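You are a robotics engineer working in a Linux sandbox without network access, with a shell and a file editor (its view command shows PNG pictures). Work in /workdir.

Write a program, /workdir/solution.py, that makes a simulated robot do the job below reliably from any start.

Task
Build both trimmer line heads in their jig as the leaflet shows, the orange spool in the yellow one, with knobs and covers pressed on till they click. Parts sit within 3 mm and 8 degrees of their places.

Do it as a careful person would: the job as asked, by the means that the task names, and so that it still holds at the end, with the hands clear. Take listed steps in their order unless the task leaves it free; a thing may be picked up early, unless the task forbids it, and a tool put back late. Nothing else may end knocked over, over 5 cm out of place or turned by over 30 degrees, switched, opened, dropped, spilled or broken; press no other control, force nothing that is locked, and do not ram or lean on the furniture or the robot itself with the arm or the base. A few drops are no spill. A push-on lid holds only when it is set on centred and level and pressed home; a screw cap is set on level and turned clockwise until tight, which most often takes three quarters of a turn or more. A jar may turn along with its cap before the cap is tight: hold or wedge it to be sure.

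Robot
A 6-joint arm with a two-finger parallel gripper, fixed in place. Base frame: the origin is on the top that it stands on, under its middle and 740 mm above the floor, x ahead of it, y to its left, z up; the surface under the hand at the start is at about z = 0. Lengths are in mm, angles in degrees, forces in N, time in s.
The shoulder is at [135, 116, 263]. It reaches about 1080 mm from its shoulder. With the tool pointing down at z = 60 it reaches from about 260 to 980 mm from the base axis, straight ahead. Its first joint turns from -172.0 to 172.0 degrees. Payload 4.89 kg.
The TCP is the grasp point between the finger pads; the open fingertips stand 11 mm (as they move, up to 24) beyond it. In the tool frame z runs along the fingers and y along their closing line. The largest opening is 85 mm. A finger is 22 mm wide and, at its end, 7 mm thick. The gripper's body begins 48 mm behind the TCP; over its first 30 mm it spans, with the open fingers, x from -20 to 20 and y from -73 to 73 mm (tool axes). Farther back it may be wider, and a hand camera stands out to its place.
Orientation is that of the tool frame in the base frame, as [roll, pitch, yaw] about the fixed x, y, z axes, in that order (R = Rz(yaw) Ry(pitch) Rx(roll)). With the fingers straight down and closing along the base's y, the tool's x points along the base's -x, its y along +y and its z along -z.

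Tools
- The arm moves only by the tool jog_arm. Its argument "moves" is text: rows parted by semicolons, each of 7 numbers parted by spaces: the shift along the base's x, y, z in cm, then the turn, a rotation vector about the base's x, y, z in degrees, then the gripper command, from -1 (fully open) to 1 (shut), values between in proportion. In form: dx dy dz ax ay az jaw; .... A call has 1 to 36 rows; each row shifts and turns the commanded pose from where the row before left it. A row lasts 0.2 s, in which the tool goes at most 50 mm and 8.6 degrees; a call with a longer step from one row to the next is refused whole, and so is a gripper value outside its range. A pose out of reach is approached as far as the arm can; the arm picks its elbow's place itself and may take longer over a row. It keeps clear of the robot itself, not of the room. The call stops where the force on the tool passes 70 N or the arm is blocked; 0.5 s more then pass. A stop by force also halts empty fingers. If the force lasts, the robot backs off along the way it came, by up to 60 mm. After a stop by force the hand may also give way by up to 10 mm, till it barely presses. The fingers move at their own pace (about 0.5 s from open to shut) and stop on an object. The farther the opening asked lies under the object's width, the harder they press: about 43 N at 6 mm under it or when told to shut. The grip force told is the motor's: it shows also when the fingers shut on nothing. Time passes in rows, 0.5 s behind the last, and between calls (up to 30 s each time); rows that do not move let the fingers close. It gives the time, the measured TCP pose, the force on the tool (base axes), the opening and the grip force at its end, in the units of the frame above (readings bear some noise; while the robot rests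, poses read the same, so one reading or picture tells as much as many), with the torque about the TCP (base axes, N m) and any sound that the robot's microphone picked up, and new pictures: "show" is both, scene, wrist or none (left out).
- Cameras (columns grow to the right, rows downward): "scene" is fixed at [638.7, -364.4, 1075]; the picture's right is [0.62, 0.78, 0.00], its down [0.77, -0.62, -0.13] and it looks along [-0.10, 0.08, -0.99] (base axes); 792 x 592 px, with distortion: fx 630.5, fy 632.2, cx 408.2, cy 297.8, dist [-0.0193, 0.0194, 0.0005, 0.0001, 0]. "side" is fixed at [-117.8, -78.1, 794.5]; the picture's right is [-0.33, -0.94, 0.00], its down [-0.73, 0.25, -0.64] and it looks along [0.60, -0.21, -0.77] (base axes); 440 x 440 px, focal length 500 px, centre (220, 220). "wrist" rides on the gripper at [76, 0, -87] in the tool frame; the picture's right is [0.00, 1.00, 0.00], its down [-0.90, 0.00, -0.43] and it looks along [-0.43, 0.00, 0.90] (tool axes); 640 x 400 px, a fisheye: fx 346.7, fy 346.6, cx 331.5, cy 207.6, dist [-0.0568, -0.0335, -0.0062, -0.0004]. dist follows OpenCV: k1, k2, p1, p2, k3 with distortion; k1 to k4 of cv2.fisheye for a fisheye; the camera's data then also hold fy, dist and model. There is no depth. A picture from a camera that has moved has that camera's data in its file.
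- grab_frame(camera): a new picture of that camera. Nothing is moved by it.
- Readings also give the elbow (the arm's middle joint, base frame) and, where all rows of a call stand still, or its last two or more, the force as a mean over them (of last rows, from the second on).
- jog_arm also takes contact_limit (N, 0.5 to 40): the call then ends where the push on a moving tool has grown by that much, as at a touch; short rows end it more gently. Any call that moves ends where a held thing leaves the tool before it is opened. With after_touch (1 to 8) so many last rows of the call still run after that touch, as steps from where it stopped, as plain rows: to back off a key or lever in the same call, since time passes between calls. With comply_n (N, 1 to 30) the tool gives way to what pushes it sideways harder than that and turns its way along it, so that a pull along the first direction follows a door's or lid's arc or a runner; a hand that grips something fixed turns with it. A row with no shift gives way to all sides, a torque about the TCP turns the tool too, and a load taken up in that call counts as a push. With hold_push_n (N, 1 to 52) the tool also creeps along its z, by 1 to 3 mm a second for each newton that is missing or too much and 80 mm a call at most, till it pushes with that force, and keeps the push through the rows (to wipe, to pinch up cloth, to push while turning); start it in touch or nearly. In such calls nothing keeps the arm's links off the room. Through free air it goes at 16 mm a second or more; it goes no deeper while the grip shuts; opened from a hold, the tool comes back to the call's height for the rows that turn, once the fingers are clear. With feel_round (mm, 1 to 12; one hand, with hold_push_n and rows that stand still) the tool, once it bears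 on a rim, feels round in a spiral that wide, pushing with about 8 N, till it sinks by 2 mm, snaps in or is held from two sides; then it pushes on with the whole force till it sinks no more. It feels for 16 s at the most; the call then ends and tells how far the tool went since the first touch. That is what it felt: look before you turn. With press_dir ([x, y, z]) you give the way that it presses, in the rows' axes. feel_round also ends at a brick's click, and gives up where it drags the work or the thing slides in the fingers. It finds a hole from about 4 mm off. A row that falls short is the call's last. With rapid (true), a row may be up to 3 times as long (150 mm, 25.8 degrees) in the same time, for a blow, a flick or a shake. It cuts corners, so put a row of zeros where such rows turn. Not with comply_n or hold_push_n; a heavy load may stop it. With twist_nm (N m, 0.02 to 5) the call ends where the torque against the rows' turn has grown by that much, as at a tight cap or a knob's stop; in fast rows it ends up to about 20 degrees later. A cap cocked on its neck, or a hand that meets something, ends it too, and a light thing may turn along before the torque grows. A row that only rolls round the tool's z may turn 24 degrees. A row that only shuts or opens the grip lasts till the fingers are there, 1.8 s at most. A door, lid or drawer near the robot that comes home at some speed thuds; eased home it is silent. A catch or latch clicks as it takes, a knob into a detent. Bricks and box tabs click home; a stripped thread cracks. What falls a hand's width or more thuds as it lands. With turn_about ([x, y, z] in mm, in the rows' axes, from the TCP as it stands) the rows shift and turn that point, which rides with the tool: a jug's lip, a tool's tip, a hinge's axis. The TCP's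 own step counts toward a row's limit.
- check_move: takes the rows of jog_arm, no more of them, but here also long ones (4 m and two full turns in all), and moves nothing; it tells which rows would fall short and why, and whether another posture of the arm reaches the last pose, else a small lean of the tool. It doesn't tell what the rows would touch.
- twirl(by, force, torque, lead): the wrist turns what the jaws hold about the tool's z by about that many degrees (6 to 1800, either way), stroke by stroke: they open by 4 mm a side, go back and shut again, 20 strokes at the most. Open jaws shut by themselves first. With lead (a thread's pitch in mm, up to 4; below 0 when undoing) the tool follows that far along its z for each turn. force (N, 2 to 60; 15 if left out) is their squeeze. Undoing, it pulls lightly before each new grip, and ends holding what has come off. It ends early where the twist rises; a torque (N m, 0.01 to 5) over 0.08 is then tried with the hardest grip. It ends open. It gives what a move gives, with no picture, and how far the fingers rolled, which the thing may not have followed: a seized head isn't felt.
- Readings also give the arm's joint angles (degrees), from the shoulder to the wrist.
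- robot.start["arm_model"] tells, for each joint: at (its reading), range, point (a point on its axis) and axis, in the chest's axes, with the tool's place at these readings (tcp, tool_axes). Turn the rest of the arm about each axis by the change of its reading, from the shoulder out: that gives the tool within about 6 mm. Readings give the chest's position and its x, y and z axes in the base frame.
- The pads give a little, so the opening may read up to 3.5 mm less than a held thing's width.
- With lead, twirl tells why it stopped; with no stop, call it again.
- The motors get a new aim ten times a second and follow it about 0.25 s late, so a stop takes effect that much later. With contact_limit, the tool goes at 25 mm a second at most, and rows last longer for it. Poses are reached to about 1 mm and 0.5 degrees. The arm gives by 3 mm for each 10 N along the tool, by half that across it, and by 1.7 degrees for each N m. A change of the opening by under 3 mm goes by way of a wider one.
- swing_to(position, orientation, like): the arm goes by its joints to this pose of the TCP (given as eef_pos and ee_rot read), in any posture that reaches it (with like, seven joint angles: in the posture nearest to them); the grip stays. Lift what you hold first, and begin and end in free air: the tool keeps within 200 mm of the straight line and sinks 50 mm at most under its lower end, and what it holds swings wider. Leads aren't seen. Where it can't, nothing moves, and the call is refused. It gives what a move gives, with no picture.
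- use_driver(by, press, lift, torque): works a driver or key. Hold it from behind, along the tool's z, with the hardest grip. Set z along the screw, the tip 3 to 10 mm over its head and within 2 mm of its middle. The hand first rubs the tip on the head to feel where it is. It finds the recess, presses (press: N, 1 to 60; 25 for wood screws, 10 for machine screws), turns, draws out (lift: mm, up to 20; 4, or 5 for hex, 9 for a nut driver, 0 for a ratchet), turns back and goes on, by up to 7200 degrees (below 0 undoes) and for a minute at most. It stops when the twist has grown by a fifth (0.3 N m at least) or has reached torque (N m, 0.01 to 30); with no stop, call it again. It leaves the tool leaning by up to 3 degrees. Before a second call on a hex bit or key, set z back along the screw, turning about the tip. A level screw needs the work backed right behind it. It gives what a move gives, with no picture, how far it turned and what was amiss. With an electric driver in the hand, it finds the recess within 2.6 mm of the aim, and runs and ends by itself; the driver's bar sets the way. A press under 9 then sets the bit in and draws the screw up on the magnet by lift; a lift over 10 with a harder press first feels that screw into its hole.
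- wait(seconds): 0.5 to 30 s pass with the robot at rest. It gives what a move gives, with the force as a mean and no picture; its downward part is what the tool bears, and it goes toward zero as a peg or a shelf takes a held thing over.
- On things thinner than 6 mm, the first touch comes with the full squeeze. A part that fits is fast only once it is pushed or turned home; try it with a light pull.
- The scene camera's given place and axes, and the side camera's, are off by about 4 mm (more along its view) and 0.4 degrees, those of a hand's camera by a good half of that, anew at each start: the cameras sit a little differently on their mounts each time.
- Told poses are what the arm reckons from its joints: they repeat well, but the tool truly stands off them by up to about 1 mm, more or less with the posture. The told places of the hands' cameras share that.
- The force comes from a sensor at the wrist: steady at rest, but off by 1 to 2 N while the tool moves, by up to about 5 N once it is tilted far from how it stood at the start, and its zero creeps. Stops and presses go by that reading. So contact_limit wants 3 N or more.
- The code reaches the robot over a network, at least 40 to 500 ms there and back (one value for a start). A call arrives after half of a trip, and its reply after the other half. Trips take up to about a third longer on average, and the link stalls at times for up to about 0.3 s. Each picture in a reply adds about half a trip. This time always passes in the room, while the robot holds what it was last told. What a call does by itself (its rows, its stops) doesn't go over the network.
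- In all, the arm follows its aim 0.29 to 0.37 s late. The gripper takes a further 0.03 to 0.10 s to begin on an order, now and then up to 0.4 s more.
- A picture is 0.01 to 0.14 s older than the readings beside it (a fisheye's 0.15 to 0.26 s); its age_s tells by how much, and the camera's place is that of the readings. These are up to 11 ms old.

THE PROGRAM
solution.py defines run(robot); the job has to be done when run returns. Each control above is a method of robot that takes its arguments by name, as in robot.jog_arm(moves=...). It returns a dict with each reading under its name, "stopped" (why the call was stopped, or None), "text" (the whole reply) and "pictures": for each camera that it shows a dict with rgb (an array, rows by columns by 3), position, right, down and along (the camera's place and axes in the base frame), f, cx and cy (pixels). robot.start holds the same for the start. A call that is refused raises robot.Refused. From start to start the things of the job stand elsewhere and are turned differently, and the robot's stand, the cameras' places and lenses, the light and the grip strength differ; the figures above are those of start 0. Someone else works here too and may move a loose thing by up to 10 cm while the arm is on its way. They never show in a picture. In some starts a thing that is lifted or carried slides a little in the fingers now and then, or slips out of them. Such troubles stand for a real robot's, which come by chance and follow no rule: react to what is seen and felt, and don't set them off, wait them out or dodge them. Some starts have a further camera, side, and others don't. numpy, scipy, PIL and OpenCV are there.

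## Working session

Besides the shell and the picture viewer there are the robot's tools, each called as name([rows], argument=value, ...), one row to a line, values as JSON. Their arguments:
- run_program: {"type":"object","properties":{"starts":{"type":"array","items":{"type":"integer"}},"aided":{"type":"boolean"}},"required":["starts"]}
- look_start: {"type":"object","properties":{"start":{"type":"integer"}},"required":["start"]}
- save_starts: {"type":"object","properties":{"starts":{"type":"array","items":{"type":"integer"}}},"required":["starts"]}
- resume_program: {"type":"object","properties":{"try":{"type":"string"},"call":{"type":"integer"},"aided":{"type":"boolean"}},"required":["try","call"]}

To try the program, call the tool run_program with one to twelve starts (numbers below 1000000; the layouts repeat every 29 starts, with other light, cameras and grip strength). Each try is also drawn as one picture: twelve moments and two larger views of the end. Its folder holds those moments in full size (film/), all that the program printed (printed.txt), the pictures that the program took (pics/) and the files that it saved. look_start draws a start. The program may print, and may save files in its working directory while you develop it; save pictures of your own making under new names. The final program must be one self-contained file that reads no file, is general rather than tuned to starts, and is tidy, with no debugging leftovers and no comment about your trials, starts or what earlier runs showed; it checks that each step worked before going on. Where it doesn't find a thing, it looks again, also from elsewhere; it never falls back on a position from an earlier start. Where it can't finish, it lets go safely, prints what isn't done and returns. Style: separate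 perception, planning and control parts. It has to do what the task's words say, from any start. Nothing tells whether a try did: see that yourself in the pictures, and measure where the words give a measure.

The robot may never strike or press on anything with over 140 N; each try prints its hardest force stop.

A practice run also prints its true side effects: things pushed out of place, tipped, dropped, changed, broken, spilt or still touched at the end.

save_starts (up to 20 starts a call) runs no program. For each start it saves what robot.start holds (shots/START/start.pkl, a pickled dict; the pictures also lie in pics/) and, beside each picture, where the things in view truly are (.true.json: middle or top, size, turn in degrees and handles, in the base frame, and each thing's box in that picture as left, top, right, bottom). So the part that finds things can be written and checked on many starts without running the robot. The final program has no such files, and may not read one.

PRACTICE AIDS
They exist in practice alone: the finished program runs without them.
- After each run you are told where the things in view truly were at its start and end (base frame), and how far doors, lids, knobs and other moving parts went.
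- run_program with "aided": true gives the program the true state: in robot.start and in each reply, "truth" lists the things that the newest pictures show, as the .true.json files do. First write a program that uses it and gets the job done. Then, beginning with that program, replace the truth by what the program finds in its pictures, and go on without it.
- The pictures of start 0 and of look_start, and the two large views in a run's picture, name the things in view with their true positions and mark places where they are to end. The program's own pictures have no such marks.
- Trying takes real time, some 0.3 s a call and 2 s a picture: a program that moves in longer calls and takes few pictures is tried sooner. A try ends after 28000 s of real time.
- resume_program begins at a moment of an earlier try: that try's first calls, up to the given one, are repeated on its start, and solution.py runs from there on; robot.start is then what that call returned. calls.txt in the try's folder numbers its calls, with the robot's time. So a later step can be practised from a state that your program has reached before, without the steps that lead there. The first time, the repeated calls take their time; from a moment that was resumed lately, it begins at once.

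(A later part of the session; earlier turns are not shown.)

```bash
cd /workdir; ls; ls src dev runs; wc -l src/*; cat src/00_head.py src/05_parts.py
```

```text
dev
pics
runs
shots
solution.py
src
start0
v
dev:
cal29.pkl
cam.py
col.py
common.py
exp1.py
exp2.py
jigs.pkl
lib.py
m2.py
measure.py
sol.py
t1.py

runs:
003_start10
004_start29
005_start29
006_start29
007_start29
008_start29
008_start3
009_start29
009_start3

src:
00_head.py
05_parts.py
10_perception.py
30_control.py
   98 src/00_head.py
  158 src/05_parts.py
  407 src/10_perception.py
   72 src/30_control.py
  735 total
"""Builds two trimmer line heads in their jig, in the order of the leaflet.

The file has five parts: geometry, perception (pictures to poses), planning (poses to
clear grasps and paths), control (paths to robot calls) and the job itself.
Lengths are in mm, angles in degrees, forces in N; a pose is a 4 x 4 matrix.
"""
import itertools
from dataclasses import dataclass, field

import cv2
import numpy as np
from scipy.spatial.transform import Rotation


class Trouble(Exception):
    """A step did not work out; the text tells what was seen or felt."""


# ======================================================================================
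# Geometry
# ======================================================================================

UP = np.array([0.0, 0.0, 1.0])


def pose(xyz=(0, 0, 0), turn=(0, 0, 0)):
    """The pose with that origin and that rotation vector."""
    result = np.eye(4)
    result[:3, :3] = Rotation.from_rotvec(np.asarray(turn, float), degrees=True).as_matrix()
    result[:3, 3] = xyz
    return result


def upright(x, y, z=0.0, yaw=0.0):
    return pose((x, y, z), (0, 0, yaw))


def inverse(frame):
    result = np.eye(4)
    result[:3, :3] = frame[:3, :3].T
    result[:3, 3] = -frame[:3, 3] @ frame[:3, :3]
    return result


def apply(frame, points):
    return np.asarray(points, float) @ frame[:3, :3].T + frame[:3, 3]


def shifted(frame, by):
    result = frame.copy()
    result[:3, 3] += by
    return result


def turn_between(first, second):
    """The rotation vector, in base axes, that turns the first pose into the second."""
    return Rotation.from_matrix(second[:3, :3] @ first[:3, :3].T).as_rotvec(degrees=True)


def yaw_of(frame):
    return np.degrees(np.arctan2(frame[1, 0], frame[0, 0]))


def tilt_of(frame):
    return np.degrees(np.arccos(np.clip(frame[2, 2], -1, 1)))


def wrap(angle, period=360.0):
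    return (angle + period / 2) % period - period / 2


def heading(angle):
    return np.array([np.cos(np.radians(angle)), np.sin(np.radians(angle)), 0.0])


def length(vectors):
    return np.linalg.norm(vectors, axis=-1)


def unit(vectors):
    return vectors / (length(vectors)[..., None] + 1e-12)


def apart(first, second):
    """The level distance between two poses."""
    return length(first[:2, 3] - second[:2, 3])


def hand_pose(xyz, yaw, lean=0.0):
    """The tool pointing down with its camera towards yaw; lean tips it about its closing line."""
    return pose(xyz, (0, 0, yaw)) @ pose(turn=(180, 0, 0)) @ pose(turn=(0, lean, 0))


def fingertip(opening):
    """How far the fingertips stand beyond the TCP: they swing forward as they close."""
    return np.sqrt(57.0 ** 2 - (opening / 2 - 5.5) ** 2) - 32.6


# ---- The parts: each has its origin under the middle of its foot. ----------------------

NO_EDGES = np.zeros((0, 6))
FINGER_WIDTH = 22.0


def arc(radius, z, count, middle=0.0, half=180.0, x=0.0):
    """Points along a level arc, each with its tangent."""
    angles = np.radians(middle + half * ((np.arange(count) + 0.5) / count * 2 - 1))
    cos, sin, zero = np.cos(angles), np.sin(angles), np.zeros(count)
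    return np.stack([x + radius * cos, radius * sin, z + zero, -sin, cos, zero], axis=1)


def segment(start, end, count):
    """Points along a straight edge, kept off its corners, each with its tangent."""
    start, end = np.array(start, float), np.array(end, float)
    along = ((np.arange(count) + 1.0) / (count + 1))[:, None]
    return np.hstack([start + along * (end - start), np.tile(unit(end - start), (count, 1))])


def mirrored(edges):
    """The edges of one quadrant, mirrored into all four."""
    return np.vstack([np.vstack(edges) * [u, v, 1, u, v, 1] for u in (1, -1) for v in (1, -1)])


def spots(*edges):
    return np.vstack(edges)[:, :3]


def in_tube(points, inner, outer, low, high, x=0.0):
    """Which points lie inside a tube; its skin is left out, so that it hides no edge of its own."""
    radius, z = np.hypot(points[..., 0] - x, points[..., 1]), points[..., 2]
    return (radius >= inner + (0.3 if inner else 0)) & (radius < outer - 0.3) & (z > low + 0.1) & (z < high - 0.3)


@dataclass(eq=False)
class Shape:
    """What a thing looks like: edges, outlines of upright cylinders, and tinted surface spots."""
    edges: np.ndarray
    solid: callable
    barrels: list = field(default_factory=list)     # radius, lower end, upper end
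    tint: str = "thing"
    inside: np.ndarray = None                       # spots that show the tint
    outside: np.ndarray = None                      # spots that do not

    def edges_from(self, eye):
        edges = [self.edges]
        for radius, low, high in self.barrels:
            swing = np.degrees(np.arccos(min(1.0, radius / (length(eye[:2]) + 1e-9))))
            for side in (swing, -swing):
                foot = radius * heading(np.degrees(np.arctan2(eye[1], eye[0])) + side)
                edges.append(segment(foot + low * UP, foot + high * UP, 4))
        return np.vstack(edges)


RING_X = 67.9                       # the yellow ring's middle in the jig; the red one is opposite
PLATE_HALF, PLATE_TOP, RING_TOP = np.array([132.0, 71.0]), 10.3, 16.8
SLOT_X, SLOT_HALF, SILL, RIM, POST, CUP_FLOOR = 39.15, 6.9, 12.8, 34.0, 27.8, 4.1


def ring_solid(points):
    return in_tube(points, 42.4, 49.0, 0, RING_TOP) & (abs(points[..., 0]) > 6.9)


def housing_solid(points):
    wall = in_tube(points, 38.2, 42.0, 0, RIM) & ((abs(points[..., 1]) > SLOT_HALF + 0.3) | (points[..., 2] < SILL - 0.3))
    return wall | in_tube(points, 0, 6.0, 0, POST) | in_tube(points, 0, 42.0, 0, CUP_FLOOR)


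def eyelet_solid(points):
    x, y = abs(points[..., 0]), abs(points[..., 1])
    return (x < 5.2) & (abs(points[..., 2] - 8) < 7.5) & ((y < 6.0) | ((x > 3.3) & (y < 9.4)))


RING = Shape(
    edges=mirrored([arc(42.4, RING_TOP, 14, 39, 39), arc(49.0, RING_TOP, 14, 39, 39),
                    segment((6.65, 42.2, RING_TOP), (6.65, 48.3, RING_TOP), 4)]),
    solid=ring_solid)
JIG = Shape(
    edges=np.vstack([RING.edges + [x, 0, 0, 0, 0, 0] for x in (RING_X, -RING_X)]),
    solid=lambda points: ring_solid(points - [RING_X, 0, 0]) | ring_solid(points + [RING_X, 0, 0]))
HOUSING = Shape(
    edges=np.vstack([arc(6.05, POST, 12), mirrored([
        arc(38.2, RIM, 14, 52, 38), arc(42.0, RIM, 14, 52, 38), arc(42.0, 0, 6, 38, 38),
        arc(38.2, SILL, 2, 4, 4), arc(42.0, SILL, 2, 4, 4),
        segment((37.6, SLOT_HALF, RIM), (41.4, SLOT_HALF, RIM), 3),
        segment((37.6, SLOT_HALF, SILL), (37.6, SLOT_HALF, RIM), 4),
        segment((41.4, SLOT_HALF, SILL), (41.4, SLOT_HALF, RIM), 4),
        segment((5.8, 42.5, 11.4), (5.8, 48.9, 11.4), 2), segment((0, 48.9, 11.4), (5.8, 48.9, 11.4), 2)])]),
    solid=housing_solid,
    inside=spots(arc(40, RIM, 8, 90, 70), arc(40, RIM, 8, -90, 70), arc(22, CUP_FLOOR, 8), arc(3, POST, 8)),
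    outside=spots(arc(55, 0, 24)))
EYELET = Shape(
    edges=mirrored([segment((5.45, -0.7, 15.8), (5.45, 9.7, 15.8), 6), segment((3.0, 6.3, 15.8), (3.0, 9.7, 15.8), 2),
                    segment((3.0, 9.7, 15.8), (5.45, 9.7, 15.8), 2), segment((-0.7, 6.3, 15.8), (3.0, 6.3, 15.8), 3)]),
    solid=eyelet_solid, tint="metal",
    inside=spots(mirrored([segment((4.2, -1, 15.8), (4.2, 10.5, 15.8), 5), segment((1, -1, 15.8), (1, 6.5, 15.8), 4)])),
    outside=spots(mirrored([segment((7.3, -1, 15.8), (7.3, 11, 15.8), 5), segment((-1, 8.4, 15.8), (2, 8.4, 15.8), 3),
                            segment((0, 12, 15.8), (7, 12, 15.8), 2)])))
SPRING = Shape(
    edges=np.vstack([arc(9.2, 15.4, 36), arc(7.3, 15.4, 24), arc(9.2, 1.0, 16)]),
    solid=lambda points: in_tube(points, 7.3, 9.2, 0, 15.4), tint="metal",
    inside=spots(arc(8.2, 15.4, 24)), outside=spots(arc(12, 15.4, 16), arc(12, 0, 16), arc(2.5, 4, 12)))
SPOOL = Shape(
    edges=np.vstack([arc(29.5, 21.0, 56), arc(29.4, 0, 32), arc(10.0, 38.0, 24), arc(10.0, 21.0, 12)]),
    solid=lambda points: in_tube(points, 0, 29.5, 0, 21.0) | in_tube(points, 0, 10.0, 0, 38.0),
    barrels=[(10.0, 21.0, 38.0)], inside=spots(arc(22, 21, 16), arc(5, 39, 8)), outside=spots(arc(38, 0, 24)))
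KNOB = Shape(
    edges=np.vstack([arc(16.4, 19.2, 40), arc(16.4, 0, 40)]),
    solid=lambda points: in_tube(points, 0, 16.4, 0, 19.2) | in_tube(points, 0, 13.5, 0, 24.0),
    barrels=[(16.4, 0, 19.2)], inside=spots(arc(5, 24, 6), arc(13, 23, 14)), outside=spots(arc(23, 0, 24)))
COVER = Shape(
    edges=np.vstack([arc(44.8, 6.3, 56), arc(44.8, 0, 32), arc(24.0, 17.7, 28), arc(18.3, 17.7, 28), arc(18.3, 5.4, 20)]),
    solid=lambda points: in_tube(points, 18.3, 44.8, 5.4, 6.6) | in_tube(points, 18.3, 24.0, 5.4, 17.7)
    | in_tube(points, 42, 44.8, 0, 6.3),
    inside=spots(arc(35, 6.3, 16), arc(21, 17.7, 8)), outside=spots(arc(53, 0, 24), arc(7, 0, 12)))


@dataclass(eq=False)
class Kind:
    """A kind of part: its looks, its size, and where it is gripped."""
    name: str
    shape: Shape
    radius: float
    height: float
    grip_width: float
    grip_height: float      # of the fingertips over its foot
    ledge: float = 0.0      # height of what lies under the fingertips
    keyed: bool = False     # its turn about the upright matters


KINDS = {kind.name: kind for kind in (
    Kind("housing", HOUSING, 49.0, 34.0, 12.0, 12.0, ledge=8.0, keyed=True),
    Kind("eyelet", EYELET, 11.4, 16.5, 11.0, 4.0, keyed=True),
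    Kind("spring", SPRING, 9.5, 16.0, 18.4, 3.5),
    Kind("spool", SPOOL, 29.5, 40.0, 20.0, 23.5, ledge=21.0),
    Kind("knob", KNOB, 17.5, 24.0, 33.0, 6.0),
    Kind("cover", COVER, 45.5, 19.0, 47.0, 8.0, ledge=6.5))}


@dataclass(eq=False)
class Part:
    kind: Kind
    colour: str             # empty for the kinds whose parts are all alike
    pose: np.ndarray
    score: float = 0.0

    def __str__(self):
        return f"{self.colour} {self.kind.name}".strip()


# The leaflet leans back from its lower edge, which is its frame's x axis; y points behind it.
LEAFLET_HALF, LEAFLET_DEPTH, LEAFLET_HEIGHT = 210.0, 190.0, 265.0
# The plate that the robot stands on, as its two corners, and the camera post on that plate.
PLINTH = np.array([[-117.0, -218.0, 68.0], [153.0, 125.0, 101.0]])
CAMERA_POST = np.array([-85.0, -170.0])
```

```bash
cd /workdir; cat src/10_perception.py
```

```text
# ======================================================================================
# Perception
# ======================================================================================

TABLE_COLOUR = np.array([112.0, 140.0, 104.0], np.float32)   # every picture is balanced to this


def ramp(values, low, high):
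    return np.clip((values - low) / (high - low), 0, 1)


def ray_hits_box(origin, ends, low, high):
    """Which of the lines from the origin to the ends pass through the box."""
    along = ends - origin
    along = np.where(abs(along) < 1e-9, 1e-9, along)
    first, second = (np.asarray(low) - origin) / along, (np.asarray(high) - origin) / along
    enter, leave = np.minimum(first, second).max(axis=-1), np.maximum(first, second).min(axis=-1)
    return (enter < leave) & (enter < 1) & (leave > 0)


class View:
    """One picture with its camera. A hand camera's view also knows the tool pose and the opening."""

    def __init__(self, picture, tool=None, opening=0.0, mount=np.eye(4)):
        self.tool, self.opening = tool, opening
        self.told = pose(picture["position"])
        axes = np.stack([picture["right"], picture["down"], picture["along"]], axis=1)
        self.told[:3, :3] = Rotation.from_matrix(axes).as_matrix()
        self.camera = self.told @ mount
        self.focal = np.array([picture["f"], picture.get("fy", picture["f"])])
        self.centre = np.array([picture["cx"], picture["cy"]])
        self.fisheye = picture.get("model") == "fisheye"
        self.dist = np.asarray(picture.get("dist", np.zeros(5)), float)
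        self._read_colours(np.ascontiguousarray(picture["rgb"], np.uint8))

    def _read_colours(self, rgb):
        hsv = cv2.cvtColor(rgb, cv2.COLOR_RGB2HSV)
        green = cv2.inRange(hsv, (32, 25, 40), (85, 130, 255)) > 0
        table = np.median(rgb[green], axis=0) if green.sum() > 2000 else TABLE_COLOUR
        self.image = cv2.GaussianBlur(rgb.astype(np.float32) * np.float32(TABLE_COLOUR / table), (0, 0), 0.7)
        hue, self.saturation, value = cv2.split(cv2.cvtColor(self.image, cv2.COLOR_RGB2HSV))
        self.hue, self.value = wrap(hue - 100) + 100, value
        small = cv2.resize(np.uint8(np.clip(value, 0, 255)), None, fx=0.125, fy=0.125, interpolation=cv2.INTER_AREA)
        around = cv2.resize(cv2.medianBlur(small, 25), value.shape[::-1]).astype(np.float32)
        table = (ramp(self.hue, 80, 92) * ramp(self.hue, 150, 135) * ramp(self.saturation, 0.1, 0.17)
                 * ramp(self.saturation, 0.42, 0.34) * ramp(value / (around + 1), 0.3, 0.42))
        red, green, blue = cv2.split(self.image)
        metal = ramp((red + blue) / 2 - 0.77 * green, 5, 26) * ramp(self.saturation, 0.55, 0.4)
        self.tints = {
            "table": table, "thing": 1 - table, "metal": metal,
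            "paper": (1 - table) * ramp(value, 90, 120) * ramp(self.saturation, 0.45, 0.3),
            "yellow": ramp(self.hue, 25, 33) * ramp(self.hue, 90, 78) * ramp(self.saturation, 0.15, 0.4),
            "red": ramp(self.hue, -45, -30) * ramp(self.hue, 20, 10) * ramp(self.saturation, 0.1, 0.35)}
        scale = 1 / (8 * (self.image.mean(axis=2, keepdims=True) + 40))
        across, down = (cv2.Sobel(self.image, cv2.CV_32F, *way) * scale for way in ((1, 0), (0, 1)))
        self.structure = np.dstack([(a * b).sum(axis=2) for a, b in ((across, across), (across, down), (down, down))])

    @property
    def eye(self):
        return self.camera[:3, 3]

    def project(self, points, camera=None):
        local = apply(inverse(self.camera if camera is None else camera), points)
        flat, k = local[..., :2], self.dist
        if self.fisheye:
            off_axis = length(flat) + 1e-9
            angle = np.minimum(np.arctan2(off_axis, local[..., 2]), 1.3)
            flat = flat * (angle * np.polyval([*k[3::-1], 1], angle ** 2) / off_axis)[..., None]
        else:
            flat = np.clip(flat / np.maximum(local[..., 2:], 1.0), -1.5, 1.5)
            flat = flat * np.polyval([k[4], k[1], k[0], 1], (flat ** 2).sum(axis=-1, keepdims=True))
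        return flat * self.focal + self.centre

    def pixel_size(self, point):
        return length(point - self.eye) / self.focal[0]

    def shows(self, points):
        """Which points lie in the picture, and behind neither the fingers nor the plinth."""
        pixels = self.project(points)
        shown = (pixels > 3).all(axis=-1) & (pixels < np.array(self.value.shape[::-1]) - 4).all(axis=-1)
        shown &= ~ray_hits_box(self.eye, points, *PLINTH)
        if self.tool is None:
            return shown
        shown &= length(pixels - self.centre) < 315
        to_tool = inverse(self.tool)
        eye, ends = apply(to_tool, self.eye), apply(to_tool, points)
        ends[..., 1] = abs(ends[..., 1])
        gap, tip = self.opening / 2 - 0.5, fingertip(self.opening)
        for low, high in (((-12, gap, tip - 38), (12, gap + 10, tip + 1.5)),
                          ((-10, gap, tip - 40), (10, gap + 19, tip - 5)),
                          ((-21, gap - 1, -80), (21, 76, tip - 34))):
            shown &= ~ray_hits_box(eye, ends, low, high)
        return shown

    def sample(self, layer, pixels):
        """The layer's values at these pixels, of which there may be a list or a table."""
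        pixels = np.asarray(pixels, np.float32)
        table = pixels if pixels.ndim == 3 else pixels[None]
        values = cv2.remap(layer, table, None, cv2.INTER_LINEAR, borderMode=cv2.BORDER_REPLICATE)
        return values if pixels.ndim == 3 else values[0]

    def edge_strength(self, pixels, normals):
        """From 0 to 1: how clearly an edge with that normal passes through each pixel."""
        uu, uv, vv = np.moveaxis(self.sample(self.structure, pixels), -1, 0)
        u, v = normals[..., 0], normals[..., 1]
        across = np.maximum(uu * u * u + 2 * uv * u * v + vv * v * v, 0)
        contrast = np.maximum(np.sqrt(across) - np.sqrt(np.maximum(uu + vv - across, 0)), 0)
        return contrast / (contrast + 0.06)


# ---- Fitting shapes to pictures --------------------------------------------------------

def in_sight(view, shape, frame, local_points, blockers=()):
    """Which points of a thing the view shows; blockers are shapes with poses that may hide them."""
    points = apply(frame, local_points)
    shown = view.shows(points)
    rays = points[:, None] + unit(view.eye - points)[:, None] * np.arange(0.8, 85, 1.0)[:, None]
    for other, where in [(shape, frame), *blockers]:
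        shown &= ~other.solid(apply(inverse(where), rays)).any(axis=1)
    return shown


def visible_edges(view, shape, frame, blockers=()):
    """The edge points that the view shows: in the thing's frame, as pixels, and their normals."""
    edges = shape.edges_from(apply(inverse(frame), view.eye))
    edges = edges[in_sight(view, shape, frame, edges[:, :3], blockers)]
    pixels = view.project(apply(frame, edges[:, :3]))
    tangents = view.project(apply(frame, edges[:, :3] + edges[:, 3:] * 0.2)) - pixels
    clear = length(tangents) > 0.04 / view.pixel_size(frame[:3, 3])
    return edges[clear, :3], pixels[clear], unit(tangents[clear])[:, ::-1] * [1, -1]


def likeness(view, shape, frame, shifts=np.zeros((1, 3)), blockers=(), tinted=True):
    """From 0 to 1, for each shift of the pose: how much the picture looks like the shape there."""
    def pixels_of(local_points):
        points = apply(frame, local_points)
        pixels = view.project(points)
        slopes = np.stack([view.project(points + axis) - pixels for axis in np.eye(3)])
        return pixels + np.tensordot(shifts, slopes, 1)

    def mean_tint(local_points):
        shown = local_points[in_sight(view, shape, frame, local_points, blockers)]
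        return view.sample(view.tints[shape.tint], pixels_of(shown)).mean(axis=1) if len(shown) > 2 else 0.5

    points, _, normals = visible_edges(view, shape, frame, blockers)
    if len(points) < 0.2 * len(shape.edges):
        return np.zeros(len(shifts))
    edges = view.edge_strength(pixels_of(points), normals).mean(axis=1)
    if not tinted or shape.inside is None:
        return edges
    return 0.65 * edges + 0.35 * (mean_tint(shape.inside) - mean_tint(shape.outside))


def scan(view, shape, frames, reach, axes=np.eye(3)[:2], **options):
    """The best of the poses, each tried at shifts of up to reach along two axes, and its likeness."""
    count = int(np.ceil(reach / (1.1 * view.pixel_size(frames[0][:3, 3]))))
    steps = np.linspace(-reach, reach, 2 * min(count, 24) + 1)
    shifts = np.array(list(itertools.product(steps, steps))) @ axes
    best, best_score = frames[0], -1.0
    for frame in frames:
        scores = likeness(view, shape, frame, shifts, **options)
        if scores.max() > best_score:
            best, best_score = shifted(frame, shifts[scores.argmax()]), float(scores.max())
    return best, best_score


def match_edges(view, shape, frame, width, blockers=()):
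    """Pairs edge points of the shape with the picture's edges within width pixels of them."""
    points, pixels, normals = visible_edges(view, shape, frame, blockers)
    if not len(points):
        return points, pixels, normals, np.zeros(0)
    offsets = np.arange(-width - 1, width + 1.01, 0.25)
    profiles = view.sample(view.image, pixels[:, None] + normals[:, None] * offsets[:, None])
    slopes, offsets = length(profiles[:, 4:] - profiles[:, :-4]), offsets[3:-3]
    left, middle, right = slopes[:, :-2], slopes[:, 1:-1], slopes[:, 2:]
    peaks = np.where((middle >= left) & (middle >= right), middle, 0)
    chosen = np.arange(len(points)), (np.sqrt(peaks) * np.exp(-(offsets / width) ** 2)).argmax(axis=1)
    bend = np.minimum(left[chosen] - 2 * middle[chosen] + right[chosen], -1e-6)
    found = offsets[chosen[1]] + 0.25 * np.clip(0.5 * (left[chosen] - right[chosen]) / bend, -1, 1)
    contrast = peaks[chosen] / (profiles.mean(axis=(1, 2)) + 40)
    return points, pixels + normals * found[:, None], normals, ramp(contrast, 0.015, 0.12)


def solve(match, residuals, spreads, widths):
    """Robust Gauss-Newton steps, matching edges anew at each search width.

    The unknowns start at zero, and are expected to lie within about their spreads of it.
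    """
    spreads = np.asarray(spreads, float)
    unknowns = np.zeros(len(spreads))
    for width in widths:
        matches = match(unknowns, width)
        strength = np.concatenate([weights for *_, weights in matches])
        for _ in range(2):
            misses = residuals(unknowns, matches)
            slopes = np.stack([(residuals(unknowns + step, matches) - misses) * 100
                               for step in np.eye(len(spreads)) / 100], axis=1)
            weighted = slopes.T * strength / (1 + (misses / (0.2 * width + 0.1)) ** 2)
            unknowns -= np.linalg.solve(weighted @ slopes + np.diag(spreads ** -2),
                                        weighted @ misses + unknowns * spreads ** -2)
    return unknowns


def edge_misses(view, frame, matches, camera=None):
    points, pixels, normals, _ = matches
    return ((view.project(apply(frame, points), camera) - pixels) * normals).sum(axis=1)


ON_TABLE = (3, 3, 0.01, 0.01, 0.01, 8)      # spreads of a fit: along, then about, the thing's axes
ON_TABLE_TWO_VIEWS = (3, 3, 0.7, 0.01, 0.01, 8)
ANY_WAY = (2, 2, 2, 3, 3, 3)


def fit(views, shape, frame, spreads=ON_TABLE, widths=(3, 2, 1.5, 1.5), blockers=()):
    """Refines a pose so that the shape's edges fall on those in the views."""
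    def moved(unknowns):
        return frame @ pose(unknowns[:3], unknowns[3:])

    def match(unknowns, width):
        return [match_edges(view, shape, moved(unknowns), width, blockers) for view in views]

    def residuals(unknowns, matches):
        return np.concatenate([edge_misses(view, moved(unknowns), pairs) for view, pairs in zip(views, matches)])

    return moved(solve(match, residuals, spreads, widths))


def calibrate(views, jig):
    """How the hand camera sits on its mount, and the jig's pose, from views all round the jig."""
    starts = [scan(view, JIG, [jig @ pose(turn=(0, 0, yaw)) for yaw in (-1, 0, 1)], 9)[0] for view in views]
    starts = [fit([view], JIG, start, (3, 3, 3, 0.3, 0.3, 2)) for view, start in zip(views, starts)]

    def placed(unknowns):
        return jig @ upright(*unknowns[6:8], yaw=unknowns[8]), pose(unknowns[:3], unknowns[3:6])

    def match(unknowns, width):
        return [match_edges(view, JIG, start, 1.5) for view, start in zip(views, starts)]

    def residuals(unknowns, matches):
        frame, mount = placed(unknowns)
        return np.concatenate([edge_misses(view, frame, pairs, view.told @ mount) for view, pairs in zip(views, matches)])

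    jig, mount = placed(solve(match, residuals, (1, 1, 1, 0.05, 0.05, 0.05, 10, 10, 3), (40, 15, 5, 2, 2)))
    return jig, mount


# ---- Finding things --------------------------------------------------------------------

class TopView:
    """A view redrawn from above, as if all that it shows lay at one height."""

    def __init__(self, view, middle, half, height, step=2.0):
        self.view, self.step = view, step
        steps = np.arange(-half, half + 0.1, step)
        x, y = np.meshgrid(middle[0] + steps, middle[1] + steps)
        self.points = np.dstack([x, y, np.full_like(x, height)])
        self.pixels = view.project(self.points)
        self.known = view.shows(self.points).astype(np.float32)

    def mean(self, tint, outer, inner=0.0):
        """The mean tint over a disc or ring round each place; NaN where too little of it is known."""
        steps = np.arange(-np.ceil(outer / self.step), np.ceil(outer / self.step) + 1) * self.step
        radius = np.hypot(*np.meshgrid(steps, steps))
        kernel = np.float32((radius <= outer) & (radius >= inner))
        tinted = self.view.sample(self.view.tints[tint], self.pixels) * self.known
        total, known = (cv2.filter2D(layer, -1, kernel / kernel.sum(), borderType=cv2.BORDER_CONSTANT)
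                        for layer in (tinted, self.known))
        return np.where(known > 0.45, total / np.maximum(known, 0.45), np.nan)

    def peaks(self, scores, least, spacing, count=12):
        """The places of the highest scores, best first."""
        scores, found = np.nan_to_num(scores, nan=-1.0), []
        while len(found) < count and scores.max() > least:
            row, column = np.unravel_index(scores.argmax(), scores.shape)
            found.append(self.points[row, column])
            cv2.circle(scores, (int(column), int(row)), int(spacing / self.step), -1.0, -1)
        return found


def find_jig(views):
    """The jig's pose, from its yellow and its red ring, or None."""
    best, best_score = None, 0.3
    for view in views:
        top = TopView(view, (300, -250), 800, RING_TOP, 2.5)
        rings = {}
        for colour in ("yellow", "red"):
            scores = top.mean(colour, 49, 42) - top.mean(colour, 35) - top.mean("table", 35) - top.mean(colour, 62, 55)
            rings[colour] = top.peaks(scores, 0.08, 40, 4)
        for colour, side in (("yellow", 1), ("red", -1)):
            for ring in rings[colour]:
                frames = [upright(*ring[:2], yaw=yaw) @ pose((-side * RING_X, 0, 0)) for yaw in range(0, 360, 3)]
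                plain = [view.sample(view.tints["table"], view.project(apply(frame, JIG.edges[::4, :3] * [1, 0.6, 1]))).mean()
                         for frame in frames]
                frames = [frame for frame, table in zip(frames, plain) if table < min(plain) + 0.05 < 0.2]
                if frames:
                    frame = fit([view], JIG, scan(view, JIG, frames, 4)[0])
                    score = likeness(view, JIG, frame)[0] * view.shows(apply(frame, JIG.edges[:, :3])).mean()
                    if score > best_score and rings_match(view, frame):
                        best, best_score = frame, score
    return best


def rings_match(view, jig):
    """Whether the jig's yellow and red ring are where this pose has them."""
    first, second = (view.project(apply(jig, spots(arc(45.7, RING_TOP, 40, x=x)))) for x in (RING_X, -RING_X))
    lead = view.tints["yellow"] - view.tints["red"]
    return view.sample(lead, first).mean() - view.sample(lead, second).mean() > 0.3


def find_leaflet(views, jig):
    """The pose of the leaflet that stands behind the jig, from the borders of its face, or None."""
    slope = unit(np.array([0, LEAFLET_DEPTH, LEAFLET_HEIGHT]))
    along, up = np.linspace(-200, 200, 16)[:, None] * [1.0, 0, 0], np.linspace(10, 130, 8)[:, None] * slope

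    def score(frames, inset):
        borders = [(along, slope)] + [(up + [side * LEAFLET_HALF, 0, 0], np.array([-side, 0, 0])) for side in (1, -1)]
        total = np.zeros((len(frames), 3))
        for index, (points, inward) in enumerate(borders):
            inner, outer = ((points + way * inset * inward) @ frames[:, :3, :3].transpose(0, 2, 1) + frames[:, None, :3, 3]
                            for way in (1, -1))
            for view in views:
                paper, table = view.tints["paper"], view.tints["table"]
                match = view.sample(paper, view.project(inner)) * view.sample(table, view.project(outer))
                total[:, index] += (match * view.shows(inner) * view.shows(outer)).mean(axis=1)
        return total

    best = jig @ upright(0, -280, yaw=180)
    for (across, deep, turn), counts, inset in (((260, 170, 8), (41, 35, 5), 9), ((16, 10, 3), (9, 11, 7), 4)):
        grid = itertools.product(*(np.linspace(-half, half, count) for half, count in zip((across, deep, turn), counts)))
        frames = np.array([best @ upright(x, y, yaw=yaw) for x, y, yaw in grid])
        scores = score(frames, inset)
        chosen = (scores @ [2, 1, 1]).argmax()
        best = frames[chosen]
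    front, left, right = scores[chosen]
    return best if front > 0.4 and max(left, right) > 0.3 else None


def behind_leaflet(view, leaflet, points):
    """Which points the leaflet hides or covers."""
    slope = np.degrees(np.arctan2(LEAFLET_HEIGHT, LEAFLET_DEPTH))
    to_face = inverse(leaflet @ pose(turn=(slope, 0, 0)))
    size = np.hypot(LEAFLET_DEPTH, LEAFLET_HEIGHT)
    hidden = ray_hits_box(apply(to_face, view.eye), apply(to_face, points),
                          (-LEAFLET_HALF - 7, -7, -4), (LEAFLET_HALF + 7, size + 7, 4))
    local = apply(inverse(leaflet), points)
    return hidden | ((abs(local[..., 0]) < LEAFLET_HALF + 7) & (local[..., 1] > -5))


def colour_of(view, kind, frame):
    """The part's colour: empty for the kinds that have but one, None if it is not this kind's."""
    shown = kind.shape.inside[in_sight(view, kind.shape, frame, kind.shape.inside)]
    if len(shown) < 0.5 * len(kind.shape.inside):
        return None
    pixels = view.project(apply(frame, shown))
    hue, saturation, value = (view.sample(layer, pixels) for layer in (view.hue, view.saturation, view.value))
    if kind.name == "knob":
        return "" if np.median(value) < 85 and np.median(saturation) < 0.45 else None
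    if kind.name in ("eyelet", "spring"):
        return "" if np.median(saturation) < 0.4 else None
    hue = np.median(hue[saturation >= np.median(saturation)])
    if np.percentile(saturation, 80) < 0.12 or np.median(value) < 35:
        return None
    if kind.name == "spool":
        stem = view.sample(view.saturation, view.project(apply(frame, spots(arc(5, 39, 8)))))
        return None if np.median(stem) > 0.3 else "orange" if 5 < hue < 60 else "green" if 95 < hue < 160 else None
    return "red" if -45 < hue < 20 else "yellow" if 25 < hue < 90 else None


def recognise(view, kind, place, reach):
    """The upright part of this kind that fits best within reach of the place, or None."""
    turns = range(0, 180, 10) if kind.name == "eyelet" else [0]
    frame, _ = scan(view, kind.shape, [upright(*place[:2], yaw=yaw) for yaw in turns], reach)
    if kind.name == "housing":
        frame, _ = scan(view, kind.shape, [frame @ pose(turn=(0, 0, yaw)) for yaw in range(0, 180, 3)], 0.8)
    frame = fit([view], kind.shape, frame)
    colour = colour_of(view, kind, frame)
    return None if colour is None else Part(kind, colour, frame, float(likeness(view, kind.shape, frame)[0]))


LEAST_SCORE = 0.42


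def find_parts(view, jig, leaflet, middle, half):
    """The loose, upright parts that the view shows in a square round the middle."""
    top = TopView(view, middle, half + 60, 14.0)
    on_jig = abs(apply(inverse(jig), top.points)[..., :2]) < PLATE_HALF + 4
    top.known *= ~on_jig.all(axis=-1) & ~behind_leaflet(view, leaflet, top.points)
    found = []
    for names, tint, radius, least, reach in ((("housing", "cover"), "thing", 43, 0.55, 12), (("spool",), "thing", 30, 0.45, 12),
                                              (("knob",), "thing", 17, 0.6, 8), (("eyelet", "spring", "spool"), "metal", 9, 0.12, 6)):
        scores = top.mean(tint, radius) * ramp(top.mean("table", 1.5 * radius + 22, 1.5 * radius + 6), 0.3, 0.7)
        for place in top.peaks(scores, least, 2 * radius + 4):
            if max(abs(place[:2] - middle[:2])) > half or any(apart(pose(place), part.pose) < part.kind.radius + 5 for part in found):
                continue
            parts = [recognise(view, KINDS[name], place_for(view, place, KINDS[name], radius), reach) for name in names]
            parts = [part for part in parts if part and part.score > LEAST_SCORE]
            if parts:
                found.append(max(parts, key=lambda part: part.score))
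    return found


def place_for(view, point, kind, blob_radius):
    """Where a part stands whose blob is seen at the point; a spool's small blob is its stem's top."""
    height = 38.0 if kind.name == "spool" and blob_radius < 15 else 0.55 * kind.height if blob_radius > 15 else 14.0
    return view.eye + (point - view.eye) * (view.eye[2] - height) / (view.eye[2] - point[2])
```

```bash
cd /workdir; cat src/30_control.py; cat dev/lib.py dev/common.py dev/t1.py; cat dev/exp1.py
```

```text
# ======================================================================================
# Control
# ======================================================================================

FULL_OPENING = 85.0


class Arm:
    """Sends paths to the robot and keeps track of the pose that it was last told."""

    ROWS_PER_CALL = 36
    LAST_STEP = 3.5    # a short last row brings the arm closest to its aim

    def __init__(self, robot):
        self.robot = robot
        self.reading = robot.start
        self.aim = self.tool
        self.jaw = -1.0

    @property
    def tool(self):
        result = pose(self.reading["eef_pos"])
        result[:3, :3] = Rotation.from_euler("xyz", self.reading["ee_rot"], degrees=True).as_matrix()
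        return result

    @property
    def opening(self):
        return self.reading["opening"]

    @property
    def force(self):
        return np.array(self.reading.get("mean force", self.reading["force"]))

    def follow(self, poses, **options):
        """Runs one row to each pose. Returns why the arm stopped early, or None."""
        for first in range(0, len(poses), self.ROWS_PER_CALL):
            rows = []
            for goal in poses[first:first + self.ROWS_PER_CALL]:
                step = [*(goal[:3, 3] - self.aim[:3, 3]) / 10, *turn_between(self.aim, goal), self.jaw]
                rows.append(" ".join(f"{value:.4f}" for value in step))
                self.aim = goal
            self.reading = self.robot.jog_arm(moves="; ".join(rows), **options)
            if self.reading["stopped"]:
                self.aim = self.tool
                return self.reading["stopped"]
        return None

    def line(self, goal, step=40.0, **options):
        """Goes straight to the goal, in rows of at most step mm."""
        return self.follow(straight(self.aim, goal, step), **options)

    def settle(self, goal, tolerance=0.2):
        """Brings the tool exactly to a nearby goal, in short steps from above."""
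        for _ in range(4):
            above = shifted(goal, self.LAST_STEP * UP)
            stopped = self.follow(straight(self.aim, above, 20.0) + [goal, goal])
            if stopped:
                return stopped
            miss = length(self.tool[:3, 3] - goal[:3, 3])
            if miss < tolerance and length(turn_between(self.tool, goal)) < 0.25:
                break
            self.aim = self.tool
        return None

    def set_opening(self, opening):
        self.jaw = float(np.clip(1 - 2 * opening / FULL_OPENING, -1, 1))
        return self.follow([self.aim])

    def picture(self, camera="wrist"):
        return self.robot.grab_frame(camera=camera)["pictures"][camera]


import glob,sys,types
def load():
    src=''.join(open(f).read() for f in sorted(glob.glob('/workdir/src/*.py')))
    open('/workdir/dev/sol.py','w').write(src)
load()
from sol import *
from common import truth,start,loadpic,json,pickle,glob
def tool_of(r):
    T=pose(r['eef_pos']); T[:3,:3]=Rotation.from_euler('xyz',r['ee_rot'],degrees=True).as_matrix(); return T
def start_views(S): return [View(p,tool_of(S),S['opening']) if n=='wrist' else View(p) for n,p in S['pictures'].items()]
def save(name,im): cv2.imwrite('/workdir/v/'+name,np.uint8(np.clip(im,0,255))[:,:,::-1])
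import json, pickle, glob, numpy as np, cv2
def truth(i):
    th={}
    for c in ['scene','wrist','side']:
        try: T=json.load(open(f'/workdir/shots/{i}/pics/000_{c}.true.json'))['things']
        except FileNotFoundError: continue
        for t in T: th[(t['name'],tuple(t['centre']))]=t
    return list(th.values())
def start(i): return pickle.load(open(f'/workdir/shots/{i}/start.pkl','rb'))
def loadpic(path):
    d=json.load(open(path.replace('.png','.json')))
    d={k:(np.array(v,float) if isinstance(v,list) else v) for k,v in d.items()}
    d['rgb']=cv2.imread(path)[:,:,::-1].copy()
    return d
from lib import *
import time
out={}
for i in range(40):
    S=start(i); t=time.time(); V=start_views(S)
    js=[find_jig([v]) for v in V]; j=find_jig(V); t1=time.time()-t
    L=find_leaflet(V,j) if j is not None else None
    T=[t for k in (i,i+29,i-29) if 0<=k<40 for t in truth(k) if t['size'][0]>200]
    s=''
    if L is not None:
        c=apply(L,[0,96,0]); q=inverse(j)@L; s='leaf in jig %s %.0f'%(q[:2,3].round(),wrap(yaw_of(q)-180))
        if T: s+=' err %s %.1f'%((c[:2]-T[0]['centre'][:2]).round(),wrap(yaw_of(L)-T[0]['yaw']))
    print(i,[None if x is None else round(float(apart(x,j)),1) for x in js],None if j is None else (j[:2,3].round().tolist(),round(yaw_of(j))),s,'%.1f %.1f'%(t1,time.time()-t-t1))
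    out[i]=(j,L)
pickle.dump(out,open('jigs.pkl','wb'))
import sys, json, pickle
def straight(start, goal, step):
    shift, turn = goal[:3, 3] - start[:3, 3], turn_between(start, goal)
    count = int(max(1, np.ceil(length(shift) / step), np.ceil(length(turn) / 8.0)))
    return [shifted(pose(turn=turn*k/count) @ shifted(start,-start[:3,3]), start[:3,3]+shift*k/count) for k in range(1,count+1)]
F=open('log.txt','w')
def log(*a): print(*a,file=F,flush=True)
def run(robot):
    a=Arm(robot); N=[0]
    def st(tag):
        r=a.reading; extra={k:v for k,v in r.items() if k not in ('text','pictures','truth','clock','eef_pos','ee_rot','force','mean force','ft_torque','opening','grasp_force','joint angles','elbow','chest position','chest axes') and v is not None and 'joints allow' not in k}
        log(tag,r['clock'],'aim',a.aim[:3,3].round(1),'pos',r['eef_pos'],r['ee_rot'],'F',r['force'],'o',r['opening'],r['grasp_force'],extra)
    def pic(tag,name=None):
        a.follow([a.aim],show='wrist'); N[0]+=1
        log(' pic',N[0],tag,[(t['name'],t['centre'],t['yaw'],t['tilt'],t['foot_top_z']) for t in a.reading['truth'] if name and t['name']==name and np.hypot(*(np.array(t['centre'][:2])-a.tool[:2,3]))<60])
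    def go(p,yaw,z=130):
        y0=yaw_of(a.aim)%360; p0=a.aim[:3,3].copy()
        P=straight(a.aim,hand_pose((p0[0],p0[1],z),y0),40)
        n=int(max(1,np.ceil(abs(yaw-y0)/8),np.ceil(np.hypot(p[0]-p0[0],p[1]-p0[1])/40)))
        P+=[hand_pose((p0[0]+(p[0]-p0[0])*k/n,p0[1]+(p[1]-p0[1])*k/n,z),y0+(yaw-y0)*k/n) for k in range(1,n+1)]
        a.follow(P); st(' go'); a.settle(hand_pose(p,yaw)); st(' settle')
    go((520,-130,200),180,z=260)
    go((620,-160,45),180)
    for o in (85,50,20,0):
        a.set_opening(o); a.line(hand_pose((620,-160,5),180),3,contact_limit=4); st('touch %d'%o); log(a.reading['text']) if o==85 else 0
        a.settle(hand_pose((620,-160,45),180)); st(' settle')
    C=np.array([500.47+67.9,-249.0])
    def job(name,xy,yaw,grip,tip,top,txy,tyaw,mouth,seat,limit=8,press=0):
        log('=====',name)
        a.set_opening(min(85,grip+14)); zt=tip+fingertip(grip)
        go((*xy,top+10+fingertip(grip)),yaw); pic('hover',name)
        a.line(hand_pose((*xy,zt),yaw),4,contact_limit=5); st('down')
        a.set_opening(0); st('shut'); pic('shut',name)
        a.settle(hand_pose((*xy,zt+40),yaw)); pic('lifted',name)
        go((*txy,zt+mouth+4),tyaw); pic('over',name)
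        a.line(hand_pose((*txy,zt+seat),tyaw),3,contact_limit=limit); st('insert'); log('  foot z',a.tool[2,3]-zt); pic('in',name)
        for k in range(press):
            a.line(shifted(a.aim,-1.5*UP),2); st('press'); log('  foot z',a.tool[2,3]-zt)
            if a.force[2]>40: break
        a.set_opening(grip+7); st('open')
        a.line(shifted(a.aim,30*UP),10); pic('after',name)
    job('yellow housing',(874.9,-311.5),191.8,12,10,34,C,180.15,17,8)
    job('line eyelet',(576.9,-119.8),176.6,11,4,16,C+[39.15,0],90.15,44.3,20)
    job('line eyelet',(725.3,-218.0),153,11,4,16,C-[39.15,0],90.15,44.3,20)
    job('coil spring',(698.8,-267.9),180,18,4,16,C,180,38.3,11)
    job('orange line spool',(474.46,-85.8),180,20,24,40,C,180,44.3,11)
    job('bump knob',(649.85,-60.6),180,33,7,24,C,180,72,30,press=12)
    job('yellow cover',(674.95,-397.2),180,48,8,19,C,180,72,30,press=12)
    for y in (180,100): go((*C,100),y); pic('end')
```

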